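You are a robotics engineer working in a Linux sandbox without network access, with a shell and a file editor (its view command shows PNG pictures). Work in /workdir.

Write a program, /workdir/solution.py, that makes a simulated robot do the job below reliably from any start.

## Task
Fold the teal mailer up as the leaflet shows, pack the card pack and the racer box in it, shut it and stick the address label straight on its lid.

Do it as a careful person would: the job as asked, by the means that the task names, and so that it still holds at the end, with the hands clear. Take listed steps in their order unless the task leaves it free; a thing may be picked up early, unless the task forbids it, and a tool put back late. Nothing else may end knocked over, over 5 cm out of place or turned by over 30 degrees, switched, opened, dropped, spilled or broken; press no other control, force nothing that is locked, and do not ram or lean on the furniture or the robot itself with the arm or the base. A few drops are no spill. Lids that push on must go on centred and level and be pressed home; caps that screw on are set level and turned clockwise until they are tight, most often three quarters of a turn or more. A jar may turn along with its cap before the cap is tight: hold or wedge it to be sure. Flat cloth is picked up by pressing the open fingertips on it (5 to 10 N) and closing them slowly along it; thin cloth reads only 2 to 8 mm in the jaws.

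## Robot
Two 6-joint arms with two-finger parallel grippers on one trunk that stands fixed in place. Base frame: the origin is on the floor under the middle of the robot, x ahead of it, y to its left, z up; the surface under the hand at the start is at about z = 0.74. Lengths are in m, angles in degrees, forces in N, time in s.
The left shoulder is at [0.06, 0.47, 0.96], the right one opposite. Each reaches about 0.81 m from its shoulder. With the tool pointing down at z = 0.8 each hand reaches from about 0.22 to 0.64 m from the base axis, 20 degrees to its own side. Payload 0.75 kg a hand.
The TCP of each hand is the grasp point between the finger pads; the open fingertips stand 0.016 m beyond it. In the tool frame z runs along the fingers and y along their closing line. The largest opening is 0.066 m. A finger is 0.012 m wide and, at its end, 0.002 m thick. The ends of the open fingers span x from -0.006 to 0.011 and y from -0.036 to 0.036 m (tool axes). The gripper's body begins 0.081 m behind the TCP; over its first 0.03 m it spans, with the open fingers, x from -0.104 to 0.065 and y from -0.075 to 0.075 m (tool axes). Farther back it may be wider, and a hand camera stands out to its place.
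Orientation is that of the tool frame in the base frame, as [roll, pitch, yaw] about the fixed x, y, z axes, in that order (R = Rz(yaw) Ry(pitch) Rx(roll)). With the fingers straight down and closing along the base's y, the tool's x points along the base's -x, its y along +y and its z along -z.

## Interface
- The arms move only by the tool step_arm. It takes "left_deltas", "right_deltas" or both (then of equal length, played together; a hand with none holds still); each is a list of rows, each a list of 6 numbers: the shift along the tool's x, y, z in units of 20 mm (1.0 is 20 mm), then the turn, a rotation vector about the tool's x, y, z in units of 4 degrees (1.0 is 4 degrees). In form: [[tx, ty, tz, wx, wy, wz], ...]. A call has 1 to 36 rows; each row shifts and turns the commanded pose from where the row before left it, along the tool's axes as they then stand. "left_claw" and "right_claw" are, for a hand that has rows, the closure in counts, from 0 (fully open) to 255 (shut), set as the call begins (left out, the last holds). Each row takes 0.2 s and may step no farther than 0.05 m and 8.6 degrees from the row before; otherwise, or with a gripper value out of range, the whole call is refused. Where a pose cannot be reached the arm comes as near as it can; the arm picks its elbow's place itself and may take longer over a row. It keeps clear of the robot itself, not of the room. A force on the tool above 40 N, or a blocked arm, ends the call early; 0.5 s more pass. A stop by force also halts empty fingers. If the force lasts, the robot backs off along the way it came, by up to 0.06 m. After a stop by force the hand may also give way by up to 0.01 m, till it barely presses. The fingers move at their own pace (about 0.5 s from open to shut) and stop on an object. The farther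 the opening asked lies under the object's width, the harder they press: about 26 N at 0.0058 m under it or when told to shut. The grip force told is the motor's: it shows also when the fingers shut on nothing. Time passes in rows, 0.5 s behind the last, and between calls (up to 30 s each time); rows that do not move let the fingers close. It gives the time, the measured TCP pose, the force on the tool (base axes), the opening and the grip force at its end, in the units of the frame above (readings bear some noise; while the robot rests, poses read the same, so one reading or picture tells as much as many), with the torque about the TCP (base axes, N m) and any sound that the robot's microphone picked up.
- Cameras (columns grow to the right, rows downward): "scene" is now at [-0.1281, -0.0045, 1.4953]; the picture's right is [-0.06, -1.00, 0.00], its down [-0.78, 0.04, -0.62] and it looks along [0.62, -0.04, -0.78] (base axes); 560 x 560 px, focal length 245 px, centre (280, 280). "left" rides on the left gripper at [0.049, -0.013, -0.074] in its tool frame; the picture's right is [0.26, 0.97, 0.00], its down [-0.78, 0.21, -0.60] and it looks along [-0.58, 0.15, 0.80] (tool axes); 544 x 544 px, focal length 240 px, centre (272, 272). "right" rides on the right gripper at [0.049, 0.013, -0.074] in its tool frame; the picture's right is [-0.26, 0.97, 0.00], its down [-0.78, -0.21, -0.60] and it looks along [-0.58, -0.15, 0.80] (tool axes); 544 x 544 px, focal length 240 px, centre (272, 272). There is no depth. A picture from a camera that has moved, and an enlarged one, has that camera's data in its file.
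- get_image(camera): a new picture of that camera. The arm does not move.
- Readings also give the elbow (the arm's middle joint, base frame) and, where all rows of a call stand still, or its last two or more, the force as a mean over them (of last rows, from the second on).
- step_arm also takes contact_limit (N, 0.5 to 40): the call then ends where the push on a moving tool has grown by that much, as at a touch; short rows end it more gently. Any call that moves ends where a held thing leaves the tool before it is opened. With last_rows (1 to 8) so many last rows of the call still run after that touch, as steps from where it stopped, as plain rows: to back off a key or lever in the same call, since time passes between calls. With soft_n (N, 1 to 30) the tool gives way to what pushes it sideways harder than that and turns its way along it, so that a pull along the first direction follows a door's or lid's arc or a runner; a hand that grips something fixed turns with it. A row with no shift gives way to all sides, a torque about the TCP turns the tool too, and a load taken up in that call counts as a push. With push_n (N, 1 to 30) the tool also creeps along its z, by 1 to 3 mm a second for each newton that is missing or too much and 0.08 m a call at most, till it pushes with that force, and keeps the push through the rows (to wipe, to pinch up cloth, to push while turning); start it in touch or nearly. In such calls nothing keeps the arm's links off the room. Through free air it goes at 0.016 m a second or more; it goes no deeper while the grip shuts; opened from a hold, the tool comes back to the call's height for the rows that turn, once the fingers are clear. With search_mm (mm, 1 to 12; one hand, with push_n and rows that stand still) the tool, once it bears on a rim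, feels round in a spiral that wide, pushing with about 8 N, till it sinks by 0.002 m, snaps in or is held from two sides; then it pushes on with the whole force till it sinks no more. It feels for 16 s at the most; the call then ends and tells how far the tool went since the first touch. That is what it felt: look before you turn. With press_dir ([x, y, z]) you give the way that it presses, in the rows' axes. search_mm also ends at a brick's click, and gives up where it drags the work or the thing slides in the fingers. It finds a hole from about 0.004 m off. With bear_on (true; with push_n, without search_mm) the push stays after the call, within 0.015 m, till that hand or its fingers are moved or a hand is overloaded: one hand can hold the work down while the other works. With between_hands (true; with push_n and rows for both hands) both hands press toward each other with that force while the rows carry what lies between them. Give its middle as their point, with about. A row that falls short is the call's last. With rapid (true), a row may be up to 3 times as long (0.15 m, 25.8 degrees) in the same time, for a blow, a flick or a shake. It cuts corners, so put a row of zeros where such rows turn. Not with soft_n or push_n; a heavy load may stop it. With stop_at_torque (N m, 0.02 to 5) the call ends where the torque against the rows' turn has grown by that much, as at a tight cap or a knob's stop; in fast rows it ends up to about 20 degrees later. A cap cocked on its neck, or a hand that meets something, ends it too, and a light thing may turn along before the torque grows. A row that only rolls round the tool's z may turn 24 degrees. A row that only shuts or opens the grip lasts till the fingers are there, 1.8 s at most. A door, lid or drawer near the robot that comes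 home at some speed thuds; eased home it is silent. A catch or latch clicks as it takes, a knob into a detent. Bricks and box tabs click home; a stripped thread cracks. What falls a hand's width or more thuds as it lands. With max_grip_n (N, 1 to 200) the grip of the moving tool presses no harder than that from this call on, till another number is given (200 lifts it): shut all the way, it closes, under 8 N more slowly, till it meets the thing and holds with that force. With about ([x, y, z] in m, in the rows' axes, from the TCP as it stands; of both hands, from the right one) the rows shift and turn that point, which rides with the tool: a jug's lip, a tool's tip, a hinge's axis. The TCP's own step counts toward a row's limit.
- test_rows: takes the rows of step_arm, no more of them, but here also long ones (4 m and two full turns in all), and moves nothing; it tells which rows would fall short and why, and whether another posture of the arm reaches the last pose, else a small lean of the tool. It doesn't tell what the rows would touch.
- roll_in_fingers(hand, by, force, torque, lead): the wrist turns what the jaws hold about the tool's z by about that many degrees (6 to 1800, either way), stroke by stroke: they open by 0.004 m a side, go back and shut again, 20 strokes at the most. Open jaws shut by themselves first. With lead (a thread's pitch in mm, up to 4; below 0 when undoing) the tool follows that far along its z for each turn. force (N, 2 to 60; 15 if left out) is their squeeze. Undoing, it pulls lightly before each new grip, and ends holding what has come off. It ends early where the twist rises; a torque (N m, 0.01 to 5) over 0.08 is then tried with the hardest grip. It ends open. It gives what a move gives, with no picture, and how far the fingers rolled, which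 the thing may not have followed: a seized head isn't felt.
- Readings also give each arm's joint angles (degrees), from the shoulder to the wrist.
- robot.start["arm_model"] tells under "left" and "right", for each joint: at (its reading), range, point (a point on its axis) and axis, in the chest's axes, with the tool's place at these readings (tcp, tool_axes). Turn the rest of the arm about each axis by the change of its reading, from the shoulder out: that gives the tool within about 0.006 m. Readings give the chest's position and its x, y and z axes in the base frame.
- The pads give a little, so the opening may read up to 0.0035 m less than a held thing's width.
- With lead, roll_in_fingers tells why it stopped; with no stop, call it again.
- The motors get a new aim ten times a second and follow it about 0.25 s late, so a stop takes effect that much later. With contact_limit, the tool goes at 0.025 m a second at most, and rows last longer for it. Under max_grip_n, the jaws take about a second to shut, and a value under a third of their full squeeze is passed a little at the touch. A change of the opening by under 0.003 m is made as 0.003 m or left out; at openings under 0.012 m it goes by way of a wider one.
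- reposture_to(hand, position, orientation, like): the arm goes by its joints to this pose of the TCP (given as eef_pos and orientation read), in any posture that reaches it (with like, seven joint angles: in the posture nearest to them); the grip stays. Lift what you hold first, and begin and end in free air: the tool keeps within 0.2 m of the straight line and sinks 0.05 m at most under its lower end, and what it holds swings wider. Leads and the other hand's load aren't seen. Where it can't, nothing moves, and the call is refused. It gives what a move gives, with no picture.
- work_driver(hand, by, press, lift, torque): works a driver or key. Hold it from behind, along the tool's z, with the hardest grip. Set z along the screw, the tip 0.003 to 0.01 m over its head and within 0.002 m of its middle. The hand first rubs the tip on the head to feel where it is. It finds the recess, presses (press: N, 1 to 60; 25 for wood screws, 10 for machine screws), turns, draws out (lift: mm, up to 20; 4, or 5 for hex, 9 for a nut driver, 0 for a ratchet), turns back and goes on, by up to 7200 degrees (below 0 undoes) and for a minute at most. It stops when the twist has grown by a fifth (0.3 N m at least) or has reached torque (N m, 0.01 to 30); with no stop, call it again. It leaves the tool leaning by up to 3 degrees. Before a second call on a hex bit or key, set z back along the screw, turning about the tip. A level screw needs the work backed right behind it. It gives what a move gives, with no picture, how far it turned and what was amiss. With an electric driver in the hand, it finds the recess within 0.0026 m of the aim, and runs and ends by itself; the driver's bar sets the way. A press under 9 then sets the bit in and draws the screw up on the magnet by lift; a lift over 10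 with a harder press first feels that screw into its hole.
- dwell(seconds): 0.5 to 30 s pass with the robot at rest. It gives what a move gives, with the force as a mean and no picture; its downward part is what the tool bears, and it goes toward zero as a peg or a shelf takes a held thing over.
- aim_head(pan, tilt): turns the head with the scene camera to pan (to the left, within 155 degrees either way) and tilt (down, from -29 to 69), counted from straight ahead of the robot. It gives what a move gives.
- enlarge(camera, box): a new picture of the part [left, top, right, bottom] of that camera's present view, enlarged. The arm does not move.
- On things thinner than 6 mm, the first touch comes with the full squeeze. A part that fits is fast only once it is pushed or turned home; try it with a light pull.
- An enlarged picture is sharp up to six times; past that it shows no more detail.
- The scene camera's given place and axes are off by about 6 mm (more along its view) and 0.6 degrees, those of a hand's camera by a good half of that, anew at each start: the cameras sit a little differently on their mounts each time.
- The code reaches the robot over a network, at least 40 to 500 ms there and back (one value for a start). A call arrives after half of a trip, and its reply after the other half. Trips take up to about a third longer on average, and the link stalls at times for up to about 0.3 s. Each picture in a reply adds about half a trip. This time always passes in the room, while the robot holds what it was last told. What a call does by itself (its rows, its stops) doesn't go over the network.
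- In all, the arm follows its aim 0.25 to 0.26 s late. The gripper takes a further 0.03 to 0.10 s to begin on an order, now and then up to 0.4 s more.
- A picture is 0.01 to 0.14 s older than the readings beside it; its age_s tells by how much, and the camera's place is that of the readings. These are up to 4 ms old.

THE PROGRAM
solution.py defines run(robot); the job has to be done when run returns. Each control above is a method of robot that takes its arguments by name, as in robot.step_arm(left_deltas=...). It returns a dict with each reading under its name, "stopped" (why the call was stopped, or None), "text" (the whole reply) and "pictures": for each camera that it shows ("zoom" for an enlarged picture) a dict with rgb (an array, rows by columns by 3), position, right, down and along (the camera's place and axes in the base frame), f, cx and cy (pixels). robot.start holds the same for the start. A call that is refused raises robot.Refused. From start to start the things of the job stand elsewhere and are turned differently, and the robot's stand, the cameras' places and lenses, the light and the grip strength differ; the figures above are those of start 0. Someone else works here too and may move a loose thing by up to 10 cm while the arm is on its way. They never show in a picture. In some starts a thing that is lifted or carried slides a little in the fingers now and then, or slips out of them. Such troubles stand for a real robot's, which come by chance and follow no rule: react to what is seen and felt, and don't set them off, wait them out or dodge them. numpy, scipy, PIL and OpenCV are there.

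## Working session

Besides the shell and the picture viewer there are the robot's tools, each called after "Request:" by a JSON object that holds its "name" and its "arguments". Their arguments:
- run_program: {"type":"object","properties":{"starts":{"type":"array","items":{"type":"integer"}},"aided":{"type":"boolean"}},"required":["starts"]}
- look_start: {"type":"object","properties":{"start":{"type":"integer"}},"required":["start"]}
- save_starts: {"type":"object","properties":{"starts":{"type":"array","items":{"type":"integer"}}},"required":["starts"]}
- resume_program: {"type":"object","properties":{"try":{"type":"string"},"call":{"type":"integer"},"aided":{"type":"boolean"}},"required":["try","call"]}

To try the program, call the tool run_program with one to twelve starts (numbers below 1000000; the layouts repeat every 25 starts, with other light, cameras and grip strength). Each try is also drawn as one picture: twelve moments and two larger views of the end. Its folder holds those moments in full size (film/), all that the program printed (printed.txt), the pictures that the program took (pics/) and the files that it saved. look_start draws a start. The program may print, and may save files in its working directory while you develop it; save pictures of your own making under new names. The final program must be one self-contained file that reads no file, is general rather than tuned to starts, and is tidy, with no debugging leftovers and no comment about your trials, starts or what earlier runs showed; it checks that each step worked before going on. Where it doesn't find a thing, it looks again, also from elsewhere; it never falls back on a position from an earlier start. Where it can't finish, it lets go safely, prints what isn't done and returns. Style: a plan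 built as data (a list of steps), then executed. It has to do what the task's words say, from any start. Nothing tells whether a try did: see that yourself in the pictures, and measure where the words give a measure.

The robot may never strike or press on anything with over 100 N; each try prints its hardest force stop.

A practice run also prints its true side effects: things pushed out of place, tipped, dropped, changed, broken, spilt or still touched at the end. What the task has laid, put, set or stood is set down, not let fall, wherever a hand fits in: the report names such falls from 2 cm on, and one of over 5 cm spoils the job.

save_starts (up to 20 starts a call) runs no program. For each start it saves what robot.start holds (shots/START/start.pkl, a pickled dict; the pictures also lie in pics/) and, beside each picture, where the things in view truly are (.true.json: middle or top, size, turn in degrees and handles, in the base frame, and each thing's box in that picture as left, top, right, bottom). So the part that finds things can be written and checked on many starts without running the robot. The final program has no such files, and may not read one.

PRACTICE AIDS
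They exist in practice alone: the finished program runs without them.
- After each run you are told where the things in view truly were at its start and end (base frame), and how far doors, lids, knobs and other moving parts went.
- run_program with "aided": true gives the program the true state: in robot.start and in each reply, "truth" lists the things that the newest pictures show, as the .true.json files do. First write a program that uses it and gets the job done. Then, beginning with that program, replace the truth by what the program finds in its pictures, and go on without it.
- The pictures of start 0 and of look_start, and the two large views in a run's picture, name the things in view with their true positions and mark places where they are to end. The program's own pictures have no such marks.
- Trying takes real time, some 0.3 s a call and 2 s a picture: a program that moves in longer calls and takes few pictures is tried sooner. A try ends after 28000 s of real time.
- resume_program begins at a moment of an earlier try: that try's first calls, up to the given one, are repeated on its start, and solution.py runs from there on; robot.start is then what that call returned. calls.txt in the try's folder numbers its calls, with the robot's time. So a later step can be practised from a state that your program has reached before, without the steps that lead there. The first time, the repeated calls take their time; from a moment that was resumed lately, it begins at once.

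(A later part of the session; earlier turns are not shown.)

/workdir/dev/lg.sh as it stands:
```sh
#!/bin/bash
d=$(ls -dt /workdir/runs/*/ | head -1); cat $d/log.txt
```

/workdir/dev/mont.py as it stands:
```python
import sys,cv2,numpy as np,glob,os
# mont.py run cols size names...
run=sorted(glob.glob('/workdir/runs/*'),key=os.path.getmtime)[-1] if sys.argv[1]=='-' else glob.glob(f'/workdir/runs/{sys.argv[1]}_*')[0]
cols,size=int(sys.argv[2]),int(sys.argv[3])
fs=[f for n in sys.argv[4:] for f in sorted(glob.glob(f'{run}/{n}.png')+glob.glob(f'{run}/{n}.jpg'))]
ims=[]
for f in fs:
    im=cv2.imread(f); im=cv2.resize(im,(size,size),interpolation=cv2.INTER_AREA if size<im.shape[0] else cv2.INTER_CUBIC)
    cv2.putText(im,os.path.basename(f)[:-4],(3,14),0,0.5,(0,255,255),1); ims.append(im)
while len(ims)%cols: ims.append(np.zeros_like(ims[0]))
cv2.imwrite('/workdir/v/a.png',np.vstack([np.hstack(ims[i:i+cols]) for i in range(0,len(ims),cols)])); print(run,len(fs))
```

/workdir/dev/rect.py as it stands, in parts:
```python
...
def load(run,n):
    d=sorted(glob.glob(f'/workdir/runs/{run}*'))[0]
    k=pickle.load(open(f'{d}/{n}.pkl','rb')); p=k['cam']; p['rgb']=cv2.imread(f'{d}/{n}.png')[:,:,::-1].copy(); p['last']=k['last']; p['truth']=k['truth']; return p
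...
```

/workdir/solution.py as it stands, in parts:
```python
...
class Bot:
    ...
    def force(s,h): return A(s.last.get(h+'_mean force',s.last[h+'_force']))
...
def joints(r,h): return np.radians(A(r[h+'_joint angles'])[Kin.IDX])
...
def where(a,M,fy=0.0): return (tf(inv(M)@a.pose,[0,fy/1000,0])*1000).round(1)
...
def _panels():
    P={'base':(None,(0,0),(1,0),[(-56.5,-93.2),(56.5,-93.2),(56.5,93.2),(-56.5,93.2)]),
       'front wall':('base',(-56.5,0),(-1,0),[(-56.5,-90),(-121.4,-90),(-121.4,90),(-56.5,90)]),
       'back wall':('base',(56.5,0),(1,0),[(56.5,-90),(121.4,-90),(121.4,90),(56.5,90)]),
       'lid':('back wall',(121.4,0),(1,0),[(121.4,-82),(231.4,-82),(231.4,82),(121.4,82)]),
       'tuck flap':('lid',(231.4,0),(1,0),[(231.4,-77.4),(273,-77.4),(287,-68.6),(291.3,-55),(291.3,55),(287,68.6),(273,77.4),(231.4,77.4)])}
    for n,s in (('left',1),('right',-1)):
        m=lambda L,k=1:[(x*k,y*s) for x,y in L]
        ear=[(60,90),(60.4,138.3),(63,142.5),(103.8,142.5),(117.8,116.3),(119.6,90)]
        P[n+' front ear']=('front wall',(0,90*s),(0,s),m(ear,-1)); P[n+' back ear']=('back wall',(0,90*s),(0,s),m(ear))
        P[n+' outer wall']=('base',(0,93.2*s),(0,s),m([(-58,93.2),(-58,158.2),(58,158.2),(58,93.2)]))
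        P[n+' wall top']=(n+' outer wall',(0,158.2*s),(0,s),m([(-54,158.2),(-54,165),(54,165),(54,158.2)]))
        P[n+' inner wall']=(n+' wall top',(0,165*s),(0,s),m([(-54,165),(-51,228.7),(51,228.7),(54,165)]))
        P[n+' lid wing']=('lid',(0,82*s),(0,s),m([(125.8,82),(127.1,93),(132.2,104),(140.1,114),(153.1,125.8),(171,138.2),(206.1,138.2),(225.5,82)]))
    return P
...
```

```bash
mkdir -p /workdir/src && cd /workdir/src && cat > s1_core.py <<'E'
"""Fold the teal mailer, pack it, shut it and label it.

Lengths are in mm and angles in degrees unless a name says otherwise. The mailer's own frame has its
origin under the middle of its floor, X towards the lid, Y to the left and Z up.
"""
import cv2
import numpy as np
from scipy.ndimage import map_coordinates
from scipy.optimize import least_squares
from scipy.spatial.transform import Rotation

TABLE = 740.0
HANDS = ('left', 'right')
SIDE = {'left': 1, 'right': -1}
OTHER = {'left': 'right', 'right': 'left'}
EX, EY, EZ = np.eye(3)
inv = np.linalg.inv
norm = np.linalg.norm


class Setback(Exception):
    """A step went wrong in a way that another attempt may mend."""


# ---------------------------------------------------------------- geometry

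def vec(*values):
    return np.array(values, float)


def sin(degrees):
    return np.sin(np.radians(degrees))


def cos(degrees):
    return np.cos(np.radians(degrees))


def wrap(degrees, period=360):
    return (degrees + period / 2) % period - period / 2


def unit(v):
    return np.asarray(v, float) / norm(v)


def spin(rotvec):
    """Rotation matrix of a rotation vector in radians."""
    return cv2.Rodrigues(np.asarray(rotvec, float))[0]


def rotvec_of(rotation):
    return Rotation.from_matrix(rotation[:3, :3]).as_rotvec()


def turn(axis, degrees):
    return spin(unit(axis) * np.radians(degrees))


def pose(rotation=np.eye(3), place=(0, 0, 0)):
    result = np.eye(4)
    result[:3, :3], result[:3, 3] = rotation, place
    return result


def shift(x=0.0, y=0.0, z=0.0):
    return pose(place=(x, y, z))


def nudge(six):
    """Pose of a shift in mm followed by a rotation vector in degrees."""
    return pose(spin(np.radians(six[3:])), six[:3])


def about(point, axis, degrees):
    rotation = turn(axis, degrees)
    return pose(rotation, point - rotation @ point)


def on_table(x, y, yaw, z=0.0):
    return pose(turn(EZ, yaw), (x, y, TABLE + z))


def yaw_of(frame):
    return np.degrees(np.arctan2(frame[1, 0], frame[0, 0]))


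def carry(frame, points):
    return np.asarray(points, float) @ frame[:3, :3].T + frame[:3, 3]


def gap(a, b):
    """Distance and angle between two poses."""
    return norm(a[:3, 3] - b[:3, 3]), np.degrees(norm(rotvec_of(a[:3, :3].T @ b[:3, :3])))


def between(a, b, share):
    rotation = a[:3, :3] @ spin(share * rotvec_of(a[:3, :3].T @ b[:3, :3]))
    return pose(rotation, a[:3, 3] + share * (b[:3, 3] - a[:3, 3]))


def pieces(a, b, stride, twist):
    distance, angle = gap(a, b)
    return max(1, int(np.ceil(max(distance / stride, angle / twist) - 1e-6)))


def attitude(lean_x, lean_y, camera):
    """Tool axes of a hand that leans towards X and Y by these angles, its camera on the side of this bearing."""
    z = -unit([np.tan(np.radians(lean_x)), np.tan(np.radians(lean_y)), 1])
    y = unit(np.cross(z, [cos(camera), sin(camera), 0]))
    return np.column_stack([np.cross(y, z), y, z])


# ---------------------------------------------------------------- arms

TIP = shift(3.7, 0, 16)            # the point between the ends of the fingers, in the tool frame
OPEN = 66.0


class Arm:
    """One arm: its kinematics, the errors found in them, and the lag that friction gives its joints."""

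    JOINTS = [0, 1, 3, 4, 5, 6]
    STIFFNESS = vec(110, 190, 170, 30, 60, 15) * 1000
    EASY = np.radians([45, 15, 80, 0, 70, 0])

    def __init__(self, name, start):
        model = {key: np.array(value, float) for key, value in start['arm_model'][name].items()
                 if key in ('at', 'range', 'point', 'axis', 'tcp', 'tool_axes')}
        chest = vec(*start['chest position'])
        self.name = name
        self.zero = np.radians(model['at'][self.JOINTS])
        self.limits = np.radians(model['range'][self.JOINTS])
        self.points = (model['point'][self.JOINTS] + chest) * 1000
        self.axes = np.array([unit(axis) for axis in model['axis'][self.JOINTS]])
        self.tool = pose(Rotation.from_matrix(model['tool_axes'].T).as_matrix(), (model['tcp'] + chest) * 1000)
        self.base, self.offsets = np.eye(4), np.zeros(6)
        self.lag_up = np.radians([0.1, 0.15, 0.65, 0.35, -0.1, 0.15])
        self.lag_down = np.radians([-0.1, -1.4, 0.05, 0.0, -0.5, -0.25])
        self.read(start)
        self.mount = inv(self.told) @ Picture(start['pictures'][name]).camera
        self.restart()

    def chain(self, q):
        """Tool pose and Jacobian at these joint angles."""
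        frame, axes, points = np.eye(4), [], []
        for axis, point, angle in zip(self.axes, self.points, q - self.zero):
            axes.append(frame[:3, :3] @ axis)
            points.append(carry(frame, point))
            rotation = spin(axis * angle)
            frame = frame @ pose(rotation, point - rotation @ point)
        frame = frame @ self.tool
        return frame, np.vstack([np.cross(axes, frame[:3, 3] - np.array(points)).T, np.transpose(axes)])

    def solve(self, target, q):
        """Joint angles near q that give this tool pose, and what they miss it by."""
        weights = vec(1, 1, 1, 200, 200, 200)
        for _ in range(60):
            frame, jacobian = self.chain(q)
            error = np.r_[target[:3, 3] - frame[:3, 3], rotvec_of(target @ inv(frame))] * weights
            if norm(error) < 0.01:
                break
            jacobian = jacobian * weights[:, None]
            step = jacobian.T @ np.linalg.solve(jacobian @ jacobian.T + 10 * np.eye(6), error)
            q = q + step / max(1, np.abs(step).max() / 0.3)
        return q, norm(error)

    def true_tool(self, q):
        return self.base @ self.chain(q + self.offsets)[0]

    @property
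    def tip(self):
        return self.true_tool(self.q) @ TIP

    def joints_for(self, tip, near=None):
        """Motor angles that bring the fingertips to this pose, near the given ones or in the easiest posture."""
        q, miss = self.solve(inv(self.base) @ tip @ inv(TIP), self.EASY if near is None else near + self.offsets)
        if near is None:
            q = wrap(q, 2 * np.pi)
            if abs(q[3]) > np.radians(115):
                q = wrap(q * vec(1, 1, 1, 1, -1, 1) + vec(0, 0, 0, np.pi, 0, np.pi), 2 * np.pi)
        q = q - self.offsets
        if miss > 1 or np.minimum(q - self.limits[:, 0], self.limits[:, 1] - q).min() < np.radians(1):
            raise Setback(f'the {self.name} hand cannot reach {tip[:3, 3].round()}')
        return q

    def reaches(self, tip):
        try:
            self.joints_for(tip)
        except Setback:
            return False
        return True

    def read(self, reply):
        reading = {key[len(self.name) + 1:]: value for key, value in reply.items() if key.startswith(self.name + '_')}
        rotation = Rotation.from_euler('xyz', reading['orientation'], degrees=True).as_matrix()
        self.told = pose(rotation, vec(*reading['eef_pos']) * 1000)
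        self.q = self.solve(self.told, np.radians(reading['joint angles'])[self.JOINTS])[0]
        self.force = vec(*reading.get('mean force', reading['force']))
        self.width = reading['width'] * 1000

    def restart(self, command=None):
        """Take the present place as the goal, as the robot does after a stop."""
        self.command = self.told if command is None else command
        self.aim = self.solve(self.command, self.q)[0]
        self.goal, self.synced = self.tip, command is not None

    def aims_along(self, path, force):
        """Motor aims that lead the fingertips along the path in spite of friction, pushing with this force."""
        middle, half = (self.lag_up + self.lag_down) / 2, (self.lag_up - self.lag_down) / 2
        drag = np.clip((self.aim - self.q - middle) / half, -1, 1)
        q, aims, self.run = self.q, [], np.zeros(6)
        for tip in path:
            step = self.joints_for(tip, q) - q
            q = q + step
            self.run = np.where(step * self.run < 0, step, self.run + step)
            drag = np.clip(drag + step / np.radians(0.04), -1, 1)
            aims.append(q + middle + half * drag + self.chain(q)[1][:3].T @ force / self.STIFFNESS)
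        return aims

    def learn_lag(self):
        """After a move through free air, note by how much each joint has stayed behind its aim."""
        most = np.radians([0.3, 0.6, 0.7, 0.5, 0.6, 0.5])
        for j in np.flatnonzero(np.abs(self.run) > np.radians(0.08)):
            lag = self.lag_up if self.run[j] > 0 else self.lag_down
            lag[j] += 0.7 * np.clip(self.aim[j] - self.q[j] - lag[j], -most[j], most[j])
        middle = (self.lag_up + self.lag_down) / 2
        half = np.maximum(self.lag_up - self.lag_down, np.radians([0.1, 0.8, 0.2, 0.1, 0.1, 0.1])) / 2
        self.lag_up, self.lag_down = middle + half, middle - half


class Rig:
    """Both arms and the cameras, moved by true fingertip poses."""

    def __init__(self, robot):
        self.robot = robot
        self.arm = {hand: Arm(hand, robot.start) for hand in HANDS}
        self.heard = ''

    def call(self, control, **arguments):
        try:
            reply = getattr(self.robot, control)(**arguments)
        except self.robot.Refused as refusal:
            raise Setback(f'{control} was refused: {refusal}')
        if 'left_eef_pos' in reply:
            for arm in self.arm.values():
                arm.read(reply)
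        self.heard += ' '.join(line for line in reply['text'].splitlines() if 'click' in line)
        return reply

    @staticmethod
    def in_step(starts, goals, stride, twist):
        """Cut the hands' ways through their goals into equally many short pieces."""
        ways = {hand: [starts[hand]] for hand in goals}
        for i in range(max(map(len, goals.values()))):
            ends = {hand: (ways[hand][-1], goals[hand][min(i, len(goals[hand]) - 1)]) for hand in goals}
            count = max(pieces(*pair, stride, twist) for pair in ends.values())
            for hand, pair in ends.items():
                ways[hand] += [between(*pair, (k + 1) / count) for k in range(count)]
        return ways

    def move(self, goals, stride=25.0, width=None, force=None, free=False, rest=1, **options):
        """Lead the fingertips straight through their goals, a stride in each fifth of a second.

        goals, width and force are given by hand; free says that the move ends in free air.
        """
        goals = {hand: goal if isinstance(goal, list) else [goal] for hand, goal in goals.items()}
        ways = self.in_step({hand: self.arm[hand].goal for hand in goals}, goals, stride, 6.5)
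        aims = {hand: self.arm[hand].aims_along(way[1:], (force or {}).get(hand, np.zeros(3)))
                for hand, way in ways.items()}
        commands = self.in_step({hand: self.arm[hand].command for hand in goals},
                                {hand: [self.arm[hand].chain(q)[0] for q in aims[hand]] for hand in goals}, 49, 8.4)
        self.play({hand: way + way[-1:] * rest for hand, way in commands.items()}, width or {}, options)
        for hand in goals:
            arm = self.arm[hand]
            arm.command, arm.aim, arm.goal = commands[hand][-1], aims[hand][-1], ways[hand][-1]
            if free and arm.synced:
                arm.learn_lag()

    def play(self, commands, width, options):
        rows = {}
        for hand, way in commands.items():
            steps = [inv(a) @ b for a, b in zip(way, way[1:])]
            rows[hand] = [np.r_[step[:3, 3] / 20, np.degrees(rotvec_of(step)) / 4].tolist() for step in steps]
        claws = {f'{hand}_claw': int(round(255 * (1 - opening / OPEN))) for hand, opening in width.items()}
        for first in range(0, max(map(len, rows.values())), 36):
            deltas = {f'{hand}_deltas': rows[hand][first:first + 36] for hand in rows}
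            reply = self.call('step_arm', **deltas, **claws, **options)
            if reply['stopped']:
                for hand in rows:
                    self.arm[hand].restart()
                raise Setback(f"a move was stopped: {reply['stopped']}")

    def grip(self, hand, width, rest=4, **options):
        self.play({hand: [self.arm[hand].command] * (rest + 1)}, {hand: width}, options)

    def settle(self, *hands, within=0.7):
        for _ in range(3):
            late = {hand: self.arm[hand].goal for hand in hands
                    if gap(self.arm[hand].tip, self.arm[hand].goal)[0] > within}
            if not late:
                break
            self.move(late, free=True)

    def travel(self, goals, width=None):
        """Take the hands through free air to these poses, turning them the way that their joints allow."""
        ends = {hand: (self.arm[hand].q, self.arm[hand].joints_for(goal)) for hand, goal in goals.items()}
        count = max(int(np.degrees(np.abs(b - a).max()) / 6) + 1 for a, b in ends.values())
        ways = {}
        for hand, (a, b) in ends.items():
            arm, ways[hand] = self.arm[hand], []
            for share in np.linspace(0, 1, count + 1)[1:]:
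                place = between(arm.goal, goals[hand], share)[:3, 3]
                ways[hand].append(pose((arm.true_tool(a + share * (b - a)) @ TIP)[:3, :3], place))
        self.move(ways, stride=35, width=width, free=True)

    def anchor(self, hand, tip):
        """Go to a pose in free air by its absolute place, after which the robot's aim is known exactly."""
        arm = self.arm[hand]
        q = arm.joints_for(tip)
        tool = arm.chain(q)[0]
        self.call('reposture_to', hand=hand, position=(tool[:3, 3] / 1000).tolist(),
                  orientation=Rotation.from_matrix(tool[:3, :3]).as_euler('xyz', degrees=True).tolist(),
                  like=np.insert(np.degrees(q), 2, 0).tolist())
        arm.restart(tool)

    def picture(self, camera):
        picture = Picture(self.call('get_image', camera=camera)['pictures'][camera])
        if camera in HANDS:
            arm = self.arm[camera]
            picture.q, picture.camera = arm.q, arm.true_tool(arm.q) @ arm.mount
        return picture


class Picture:
    """A picture with the pose and lens of its camera."""

    def __init__(self, data):
        self.rgb = np.asarray(data['rgb'], np.float32)
        self.focal, self.centre = data['f'], vec(data['cx'], data['cy'])
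        axes = np.column_stack([data['right'], data['down'], data['along']])
        self.camera = pose(Rotation.from_matrix(axes).as_matrix(), vec(*data['position']) * 1000)
        red, green, blue = cv2.GaussianBlur(self.rgb, (0, 0), 0.6).transpose(2, 0, 1)
        self.light = green
        self.teal = (np.minimum(green, 1.3 * blue) + np.minimum(blue, 1.3 * green)) / 2 - red
        self.tint = (np.minimum(green, blue) - red) / (np.maximum(green, blue) + 15)

    def pixels(self, points, camera=None):
        local = carry(inv(self.camera if camera is None else camera), points)
        return local[..., :2] / np.maximum(local[..., 2:], 1.0) * self.focal + self.centre

    def rays(self, pixels):
        flat = (np.asarray(pixels) - self.centre) / self.focal
        return np.concatenate([flat, np.ones_like(flat[..., :1])], -1) @ self.camera[:3, :3].T

    @staticmethod
    def sample(layer, pixels, outside=np.nan):
        return map_coordinates(layer, [pixels[..., 1] - 0.5, pixels[..., 0] - 0.5], order=1, cval=outside)
E
cat > s2_model.py <<'E'


# ---------------------------------------------------------------- the mailer and how it is seen

CARD = 3.0


class Panel:
    """A convex piece of card, hinged to its parent along the side from its last corner to its first."""

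    def __init__(self, parent, corners, creases=()):
        self.parent = parent
        self.corners = np.array(corners, float)
        sides = np.roll(self.corners, -1, 0) - self.corners
        normals = np.column_stack([sides[:, 1], -sides[:, 0]]) / norm(sides, axis=1)[:, None]
        self.normals = normals * np.sign(normals[0] @ (self.corners[0] - self.corners.mean(0)))
        self.bounds = (self.normals * self.corners).sum(1)
        self.hinge = np.r_[self.corners[0], CARD / 2]
        self.axis = np.cross(EZ, np.r_[self.normals[-1], 0])
        marks = [(*(self.corners[i] + side * share), *self.normals[i], i not in creases and i != len(sides) - 1)
                 for i, side in enumerate(sides) if norm(side) > 8
                 for share in np.linspace(0, 1, int(norm(side) / 5) + 3)[1:-1]]
        self.marks = np.array(marks)            # points on the outline: place, outward normal, whether it is cut


def mailer_panels():
    def whole(half):
        return half + [(x, -y) for x, y in reversed(half)]

    panels = {
        'floor': Panel(None, whole([(-56.5, 93.2), (56.5, 93.2)]), (0, 1, 2)),
        'front wall': Panel('floor', whole([(-56.5, 90), (-121.4, 90)]), (0, 2)),
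        'back wall': Panel('floor', whole([(56.5, 90), (121.4, 90)]), (0, 1, 2)),
        'lid': Panel('back wall', whole([(121.4, 82), (231.4, 82)]), (0, 1, 2)),
        'tuck flap': Panel('lid', whole([(231.4, 77.4), (273, 77.4), (281.3, 74.3), (287.1, 68.6), (291.3, 57)])),
    }
    ear = [(60, 90), (60.4, 138.3), (63, 142.5), (103.8, 142.5), (117.8, 116.3), (119.6, 90)]
    wing = [(125.8, 82), (127.1, 93), (132.2, 104), (140.1, 114), (153.1, 125.8), (171, 138.2), (206.1, 138.2),
            (225.5, 82)]
    for hand, side in SIDE.items():
        for name, parent, corners, creases in (
                ('front ear', 'front wall', [(-x, y) for x, y in ear], ()),
                ('back ear', 'back wall', ear, ()),
                ('outer wall', 'floor', [(-57.9, 93.2), (-57.9, 158.2), (57.9, 158.2), (57.9, 93.2)], (1,)),
                ('wall top', f'{hand} outer wall', [(-54, 158.2), (-54, 165), (54, 165), (54, 158.2)], (1,)),
                ('inner wall', f'{hand} wall top', [(-54, 165), (-50.9, 228.7), (50.9, 228.7), (54, 165)], ()),
                ('wing', 'lid', wing, ())):
            panels[f'{hand} {name}'] = Panel(parent, [(x, y * side) for x, y in corners], creases)
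    return panels


PANELS = mailer_panels()


class Mailer:
    """Where the mailer lies and how far each of its creases is folded."""

    def __init__(self, x, y, yaw, angles=None):
        self.place = vec(x, y, yaw)
        self.angles = dict.fromkeys(PANELS, 0.0) | (angles or {})

    @property
    def frame(self):
        return on_table(*self.place)

    def changed(self, move=(0, 0, 0), angles=None):
        return Mailer(*(self.place + move), self.angles | (angles or {}))

    def frames(self):
        frames = {None: self.frame}
        for name, panel in PANELS.items():
            frames[name] = frames[panel.parent] @ about(panel.hinge, panel.axis, self.angles[name])
        return np.array([frames[name] for name in PANELS])

    def footprint(self):
        """Corners of each panel in the world."""
        return [carry(frame, np.c_[panel.corners, np.zeros(len(panel.corners))])
                for frame, panel in zip(self.frames(), PANELS.values())]

    def depth(self, eye, rays):
        """How many ray lengths from the eye each ray meets card."""
        nearest = np.full(len(rays), np.inf)
        for frame, panel in zip(self.frames(), PANELS.values()):
            origin, way = carry(inv(frame), eye), rays @ frame[:3, :3]
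            for level in (0.0, CARD):
                reach = (level - origin[2]) / np.where(np.abs(way[:, 2]) < 1e-9, 1e-9, way[:, 2])
                spots = origin[:2] + way[:, :2] * reach[:, None]
                inside = (spots @ panel.normals.T < panel.bounds + 0.5).all(1) & (reach > 0)
                nearest = np.where(inside, np.minimum(nearest, reach), nearest)
        return nearest


class Outline:
    """The points of a mailer's outline that a picture should show as an edge of its teal faces."""

    def __init__(self, mailer, picture, only=None):
        self.picture = picture
        eye, frames, rows = picture.camera[:3, 3], mailer.frames(), []
        for i, (name, panel) in enumerate(PANELS.items()):
            local = carry(inv(frames[i]), eye)
            if (only is None or name in only) and abs(local[2]) > 0.12 * norm(local - panel.hinge):
                level = CARD * (local[2] > 0)
                rows += [(i, x, y, level, nx, ny, 0, cut) for x, y, nx, ny, cut in panel.marks]
        rows = np.array(rows).reshape(-1, 8)
        self.panel, self.local = rows[:, 0].astype(int), rows[:, 1:4]
        points = self.points(frames)
        outward = np.einsum('nij,nj->ni', frames[self.panel, :3, :3], rows[:, 4:7])
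        along = np.einsum('nij,nj->ni', frames[self.panel, :3, :3], np.cross(EZ, rows[:, 4:7]))
        pixels = picture.pixels(points)
        tangent = picture.pixels(points + along) - pixels
        normal = np.column_stack([tangent[:, 1], -tangent[:, 0]]) / (norm(tangent, axis=1)[:, None] + 1e-9)
        normal *= np.sign((normal * (picture.pixels(points + outward) - pixels)).sum(1))[:, None]
        distance = carry(inv(picture.camera), points)[:, 2]
        unhidden = mailer.depth(eye, points - eye) > 1 - 4 / np.maximum(distance, 5)
        beyond = mailer.depth(eye, picture.rays(pixels + normal * (2 + 2.5 * picture.focal / np.maximum(distance, 20))[:, None]))
        edge_on_view = (rows[:, 7] > 0) & (((eye - points) * outward).sum(1) > 0.35 * norm(eye - points, axis=1))
        keep = (distance > 25) & unhidden & (np.isinf(beyond) | edge_on_view)
        keep &= ((pixels > 6) & (pixels < vec(*picture.teal.shape[::-1]) - 6)).all(1)
        self.panel, self.local, self.normal, self.expected = self.panel[keep], self.local[keep], normal[keep], pixels[keep]

    def points(self, frames):
        return np.einsum('nij,nj->ni', frames[self.panel, :3, :3], self.local) + frames[self.panel, :3, 3]

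    def search(self, reach):
        """Look across the outline, this many pixels either way, for the place where the teal ends."""
        steps = np.arange(-reach - 3, reach + 3.1, 0.5)
        line = self.expected[:, None] + self.normal[:, None] * steps[:, None]
        teal, tint, light = (Picture.sample(layer, line) for layer in
                             (self.picture.teal, self.picture.tint, self.picture.light))
        with np.errstate(invalid='ignore'):
            drop = teal[:, 4:-8] - teal[:, 8:-4]
            real = (tint[:, 1:-11] > 0.2) & (drop > 0.3 * teal[:, 1:-11]) & (light[:, 11:-1] > 0.45 * light[:, 1:-11])
        score = np.where(real, drop, 0) * (1 - 0.4 * np.abs(steps[6:-6]) / reach)
        best, each = score.argmax(1), np.arange(len(score))
        window = np.stack([teal[each, best + k] for k in range(2, 11)], 1)
        share = np.clip((window - window[:, -1:]) / (window[:, :1] - window[:, -1:] + 1e-6), 0, 1)
        offset = steps[best + 2] + (share.sum(1) - 0.5) * 0.5
        self.found = (score[each, best] > 7) & np.isfinite(offset)
        self.seen = self.expected + self.normal * np.nan_to_num(offset)[:, None]
        return self

    def misfit(self, frames, camera=None):
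        pixels = self.picture.pixels(self.points(frames), camera)
        return ((pixels - self.seen) * self.normal).sum(1)[self.found]


def robust_fit(residuals, count, scale, prior=None, rounds=3):
    """A few reweighted Gauss-Newton rounds from zero. Returns the values and their information matrix."""
    x = np.zeros(count)
    pull = np.diag(1 / np.asarray(prior if prior is not None else [1e3] * count, float) ** 2)
    base = residuals(x)
    jacobian = np.column_stack([(residuals(step * 0.01) - base) / 0.01 for step in np.eye(count)])
    for _ in range(rounds):
        now = residuals(x)
        weighted = jacobian.T / (scale ** 2 + now ** 2)
        information = weighted @ jacobian
        x = x - np.linalg.solve(information + pull, weighted @ now + pull @ x)
    return x, information


def find_flat(picture):
    """Search the whole table top in a picture for the flat blank."""
    cell, size = 4.0, 161
    x, y = np.meshgrid(np.arange(-150, 900, cell), np.arange(-700, 700, cell), indexing='ij')
    tint = Picture.sample(picture.tint, picture.pixels(np.stack([x, y, np.full_like(x, TABLE + CARD)], -1)))
    light = Picture.sample(picture.light, picture.pixels(np.stack([x, y, np.full_like(x, TABLE + CARD)], -1)))
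    evidence = (np.nan_to_num(tint) > 0.25) * 1.0 - ((np.nan_to_num(tint) < 0.12) & (np.nan_to_num(light) > 90))
    best = (-np.inf, None)
    for yaw in range(-180, 180, 3):
        shape = np.zeros((size, size), np.uint8)
        for corners in Mailer(0, 0, yaw).footprint():
            cv2.fillConvexPoly(shape, np.round(corners[:, 1::-1] / cell + size // 2).astype(np.int32), 1)
        score = cv2.matchTemplate(evidence.astype(np.float32), shape.astype(np.float32), cv2.TM_CCORR) / shape.sum()
        i, j = np.unravel_index(score.argmax(), score.shape)
        if score[i, j] > best[0]:
            best = (score[i, j], Mailer(x[i + size // 2, 0], y[0, j + size // 2], yaw))
    if best[0] < 0.4:
        raise Setback('the flat mailer is not in view')
    return best[1]


def fit_camera(mailer, picture, reaches=(30, 20, 12, 6, 4, 3)):
    """Move the picture's camera to where the known mailer says it was. Returns the information on that pose."""
    frames = mailer.frames()
    for reach in reaches:
        outline = Outline(mailer, picture).search(reach)
        if outline.found.sum() < 40:
            return None
        x, information = robust_fit(lambda x: outline.misfit(frames, picture.camera @ nudge(x)), 6,
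                                    max(0.4, reach / 5), [20, 20, 20, 5, 5, 5])
        picture.camera = picture.camera @ nudge(x)
    close = np.abs(outline.misfit(frames)) < 0.8
    return information if close.sum() > 60 and close.mean() > 0.75 else None
E
cat > s3_cal.py <<'E'


# ---------------------------------------------------------------- calibration on the flat blank

FINGER_CORNERS = np.array([(x, y, 16.0) for y in (33.2, -33.2) for x in (8.9, -1.5)])
SURVEY = [(0, 10, 180), (-15, 30, 130), (10, 35, 90), (20, 15, 40), (-25, 10, 20), (-30, 30, 100), (0, 40, 170),
          (15, 20, 220), (-20, 5, 260), (-30, 15, 190), (0, 5, 110)]


def finger_corners(pictures, mount):
    """Pixels of the corners of the open fingertips, which stay dark while the background changes."""
    brightest = np.max([picture.rgb.max(2) for picture in pictures], 0)
    found = []
    for ends in FINGER_CORNERS.reshape(2, 2, 3):
        a, b, root = pictures[0].pixels([*ends, ends.mean(0) * (1, 1.1, -0.25)], mount)
        left, top = ((a + b) / 2 - 60).astype(int)
        window = cv2.resize(brightest[top:top + 120, left:left + 120], None, fx=4, fy=4, interpolation=cv2.INTER_CUBIC)
        dark = (window < np.percentile(window, (8, 70)).mean()).astype(np.uint8)
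        contour = max(cv2.findContours(dark, cv2.RETR_EXTERNAL, cv2.CHAIN_APPROX_NONE)[0], key=cv2.contourArea)
        rim = (contour[:, 0] + 0.5) / 4 + (left, top)
        along = unit(b - a)
        ahead = vec(along[1], -along[0]) * np.sign(vec(along[1], -along[0]) @ (a - root))
        first, second = rim[np.argmax(rim @ (ahead - 0.6 * along))], rim[np.argmax(rim @ (ahead + 0.3 * along))]
        across, back = ((rim - (first + second) / 2) @ np.column_stack([along, -ahead])).T
        lines = []
        for chosen in ((np.abs(across) < 0.3 * norm(b - a)) & (back < 4),
                       (np.abs(norm(rim - first, axis=1) - 17) < 11) & (back > 3) & (across < 0),
                       (np.abs(norm(rim - second, axis=1) - 17) < 11) & (back > 3) & (across > 0)):
            if chosen.sum() < 10:
                return None
            middle = rim[chosen].mean(0)
            normal = np.linalg.svd(rim[chosen] - middle, full_matrices=False)[2][1]
            lines.append(np.r_[normal, -normal @ middle])
        found += [crossing[:2] / crossing[2] for crossing in np.cross(lines[0], lines[1:])]
    return np.array(found)


def survey_poses(arm, blank):
    """Fingertip poses from which the hand's camera sees the blank at many attitudes."""
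    side, middle = SIDE[arm.name], carry(blank.frame, (40, 0, 0))
    for lean_x, lean_y, camera in SURVEY:
        axes = attitude(lean_x, side * lean_y, side * camera)
        gaze = axes @ arm.mount[:3, 2]
        place = middle - 90 * gaze * (1, 1, 0) + (0, 0, 100)
        for back in range(0, 200, 20):
            tip = pose(axes, (np.clip(place[0] - back, 290, 450), place[1] + side * back, place[2]))
            if arm.reaches(shift(20, -side * 20) @ tip) and arm.reaches(tip):
                yield tip
                break


def fit_arm(arm, views, nominal, corners):
    """Find the arm's base, joint offsets and camera mount from pictures whose true camera poses are known."""
    spread = np.r_[[15, 15, 5, 0.5, 0.5, 2], [2.5] * 6, [4, 4, 4, 0.4, 0.4, 0.4]]
    pivot = shift(320, 0, TABLE)

    def apply(x):
        arm.base, arm.offsets, arm.mount = pivot @ nudge(x[:6]) @ inv(pivot), np.radians(x[6:12]), nominal @ nudge(x[12:])

    def residuals(x):
        apply(x)
        parts = []
        for picture, information in views:
            error = inv(picture.camera) @ arm.true_tool(picture.q) @ arm.mount
            doubt = inv(information + np.eye(6) * 1e-3) + np.diag(vec(0.35, 0.35, 0.35, 0.08, 0.08, 0.08) ** 2)
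            parts.append(np.linalg.cholesky(inv(doubt)).T @ np.r_[error[:3, 3], np.degrees(rotvec_of(error))])
        if corners is not None:
            parts.append((views[0][0].pixels(FINGER_CORNERS, arm.mount) - corners).ravel() / 0.6)
        return np.concatenate(parts + [x / spread])

    result = least_squares(residuals, np.zeros(18), x_scale=spread, loss='soft_l1', f_scale=2, max_nfev=15)
    return np.sqrt((residuals(result.x)[:6 * len(views)].reshape(-1, 6) ** 2).mean(1))


def calibrate_arm(rig, hand, blank):
    arm, pictures, views = rig.arm[hand], [], []
    nominal = arm.mount
    for tip in list(survey_poses(arm, blank)):
        rig.travel({hand: tip})
        picture = rig.picture(hand)
        pictures.append(picture)
        information = fit_camera(blank, picture, (30, 20, 12, 6, 4, 3) if len(views) > 1 else (45, 35, 25, 18, 12, 6, 4, 3))
        note('view', hand, len(pictures), information is not None)  # dev
        if information is not None:
            views.append((picture, information))
            if len(views) < 4:
                fit_arm(arm, views, nominal, None)
                arm.goal = arm.tip
    if len(views) < 6:
        raise Setback(f'the {hand} camera has seen too little of the mailer')
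    corners = finger_corners(pictures, nominal)
    misfits = fit_arm(arm, views, nominal, corners)
    note(hand, misfits.round(1), np.degrees(arm.offsets).round(2), (inv(nominal) @ arm.mount)[:3, 3].round(1), (pictures[0].pixels(FINGER_CORNERS, arm.mount) - corners).round(1).ravel())  # dev
    arm.goal = arm.tip
    if np.median(misfits) > 2.5:
        raise Setback('the mailer did not lie still')
E
cat > d0_dev.py <<'E'


# ---- dev layer
import pickle, os, time
np.set_printoptions(precision=2, suppress=True, linewidth=220)
LOG = open('log.txt', 'w') if not os.environ.get('OFFLINE') else None
def note(*a): print(*a, file=LOG, flush=True)
class Spy:
    def __init__(s, robot, n=0):
        s._r = robot; s.start = robot.start; s.Refused = robot.Refused; s.n = n; s.truth = {}; s.now = {}; s.eat(robot.start); s.last = robot.start
    def eat(s, r):
        if r.get('truth'):
            s.now = {x['name'].replace('teal mailer ', '').replace('lid wing', 'wing'): x for x in r['truth']}; s.truth.update(s.now)
    def __getattr__(s, k):
        f = getattr(s._r, k)
        def g(**a):
            s.n += 1; r = f(**a); s.eat(r); s.last = r
            if r.get('stopped'): note('STOP', s.n, r['stopped'][:150])
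            for kk, v in r.items():
                if not (kk.startswith(('left_', 'right_', 'chest', 'head', 'left joints', 'right joints', 'stopped')) or kk in ('text', 'clock', 'truth', 'pictures', 'arm_model', 'stops so far')): note('NOTE', s.n, kk, ':', v)
            return r
        return g
    def angles(s):
        return ' '.join(f"{''.join(w[0] for w in k.split())}={x['now']:.0f}" for k, x in s.now.items() if 'now' in x and abs(x['now']) > 0.5)
    def mailer(s):
        m = s.truth['teal mailer']
        return Mailer(m['centre'][0] * 1000, m['centre'][1] * 1000, m['yaw'] + 90, {k: x['now'] for k, x in s.truth.items() if k in PANELS and 'now' in x})
def snap(rig, name, X=None, size=420, cam='scene'):
    if cam == 'scene':
        if not hasattr(rig, 'scene0'): rig.scene0 = rig.picture('scene')
        p = rig.scene0; c = p.pixels(X); h = size / 2 * p.focal / carry(inv(p.camera), X)[2]; c = np.clip(c, h, 560 - h)
        d = rig.call('enlarge', camera='scene', box=[int(v) for v in (c[0] - h, c[1] - h, c[0] + h, c[1] + h)])['pictures']['zoom']
    else: d = rig.call('get_image', camera=cam)['pictures'][cam]
    cv2.imwrite(name + '.png', d['rgb'][:, :, ::-1])
def save(job, name):
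    r = job.rig.robot; job.rig.robot = None; s0 = job.rig.__dict__.pop('scene0', None)
    def plain(o):
        if isinstance(o, (Arm, Rig, Mailer, Job)): return ('@', type(o).__name__, plain(o.__dict__))
        if isinstance(o, dict): return {k: plain(v) for k, v in o.items()}
        return o
    pickle.dump((plain(job), r.n, r.truth), open(f'ck_{name}.pkl', 'wb')); job.rig.robot = r
    if s0: job.rig.scene0 = s0
    note('== checkpoint', name, 'call', r.n, 't', r.last.get('clock'))
def restore(blob, robot):
    def full(o):
        if isinstance(o, tuple) and len(o) == 3 and isinstance(o[0], str) and o[0] == '@':
            x = object.__new__(globals()[o[1]]); x.__dict__.update(full(o[2])); return x
        if isinstance(o, dict): return {k: full(v) for k, v in o.items()}
        return o
    j, n, truth = pickle.loads(blob); job = full(j)
    if robot is not None:
        job.rig.robot = Spy(robot, n); job.rig.robot.truth = truth | job.rig.robot.truth
    return job
E
cat > mk.py <<'E'
#!/usr/bin/env python3
# mk.py exp.py [run ckname]  -> solution.py
import sys,glob,base64,pickle,py_compile,os
os.chdir('/workdir/src')
s=''.join(open(f).read() for f in sorted(glob.glob('s[0-9]*.py')))+open('d0_dev.py').read()
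if len(sys.argv)>2:
    d=sorted(glob.glob(f'/workdir/runs/{sys.argv[2]}*'))[0]; b=open(f'{d}/ck_{sys.argv[3]}.pkl','rb').read()
    s+=f"import base64\nCK=base64.b64decode({base64.b64encode(b)!r})\nCKNAME={sys.argv[3]!r}\n"; print('resume',os.path.basename(d),'call',pickle.loads(b)[1])
else: s+="CK=None\n"
open('/workdir/solution.py','w').write(s+open(sys.argv[1]).read()); py_compile.compile('/workdir/solution.py',doraise=True); print('built')
E
chmod +x mk.py; cp ../dev/lg.sh ../dev/mont.py .; cat > lib.py <<'E'
import os,glob; os.environ['OFFLINE']='1'
for f in sorted(glob.glob('/workdir/src/s[0-9]*.py'))+['/workdir/src/d0_dev.py']: exec(compile(open(f).read(),f,'exec'))
def start(s): return pickle.load(open(f'/workdir/shots/{s}/start.pkl','rb'))
E
cat > o1.py <<'E'
from lib import *
import json
for s in range(25):
    st=start(s); t0=time.time(); p=Picture(st['pictures']['scene']); m=find_flat(p)
    tr=[x for x in json.load(open(f'../shots/{s}/pics/000_scene.true.json')) if x['name']=='teal mailer'][0]
    n=[len(list(survey_poses(Arm(h,st),m))) for h in HANDS]
    print(s,(m.place-[tr['centre'][0]*1000,tr['centre'][1]*1000,tr['yaw']+90]).round(0),n,round(time.time()-t0,1),end=' | ')
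E
python3 o1.py
```

```text
Traceback (most recent call last):
  File "/workdir/src/o1.py", line 5, in <module>
    tr=[x for x in json.load(open(f'../shots/{s}/pics/000_scene.true.json')) if x['name']=='teal mailer'][0]
                                                                                ~^^^^^^^^
TypeError: string indices must be integers, not 'str'
```

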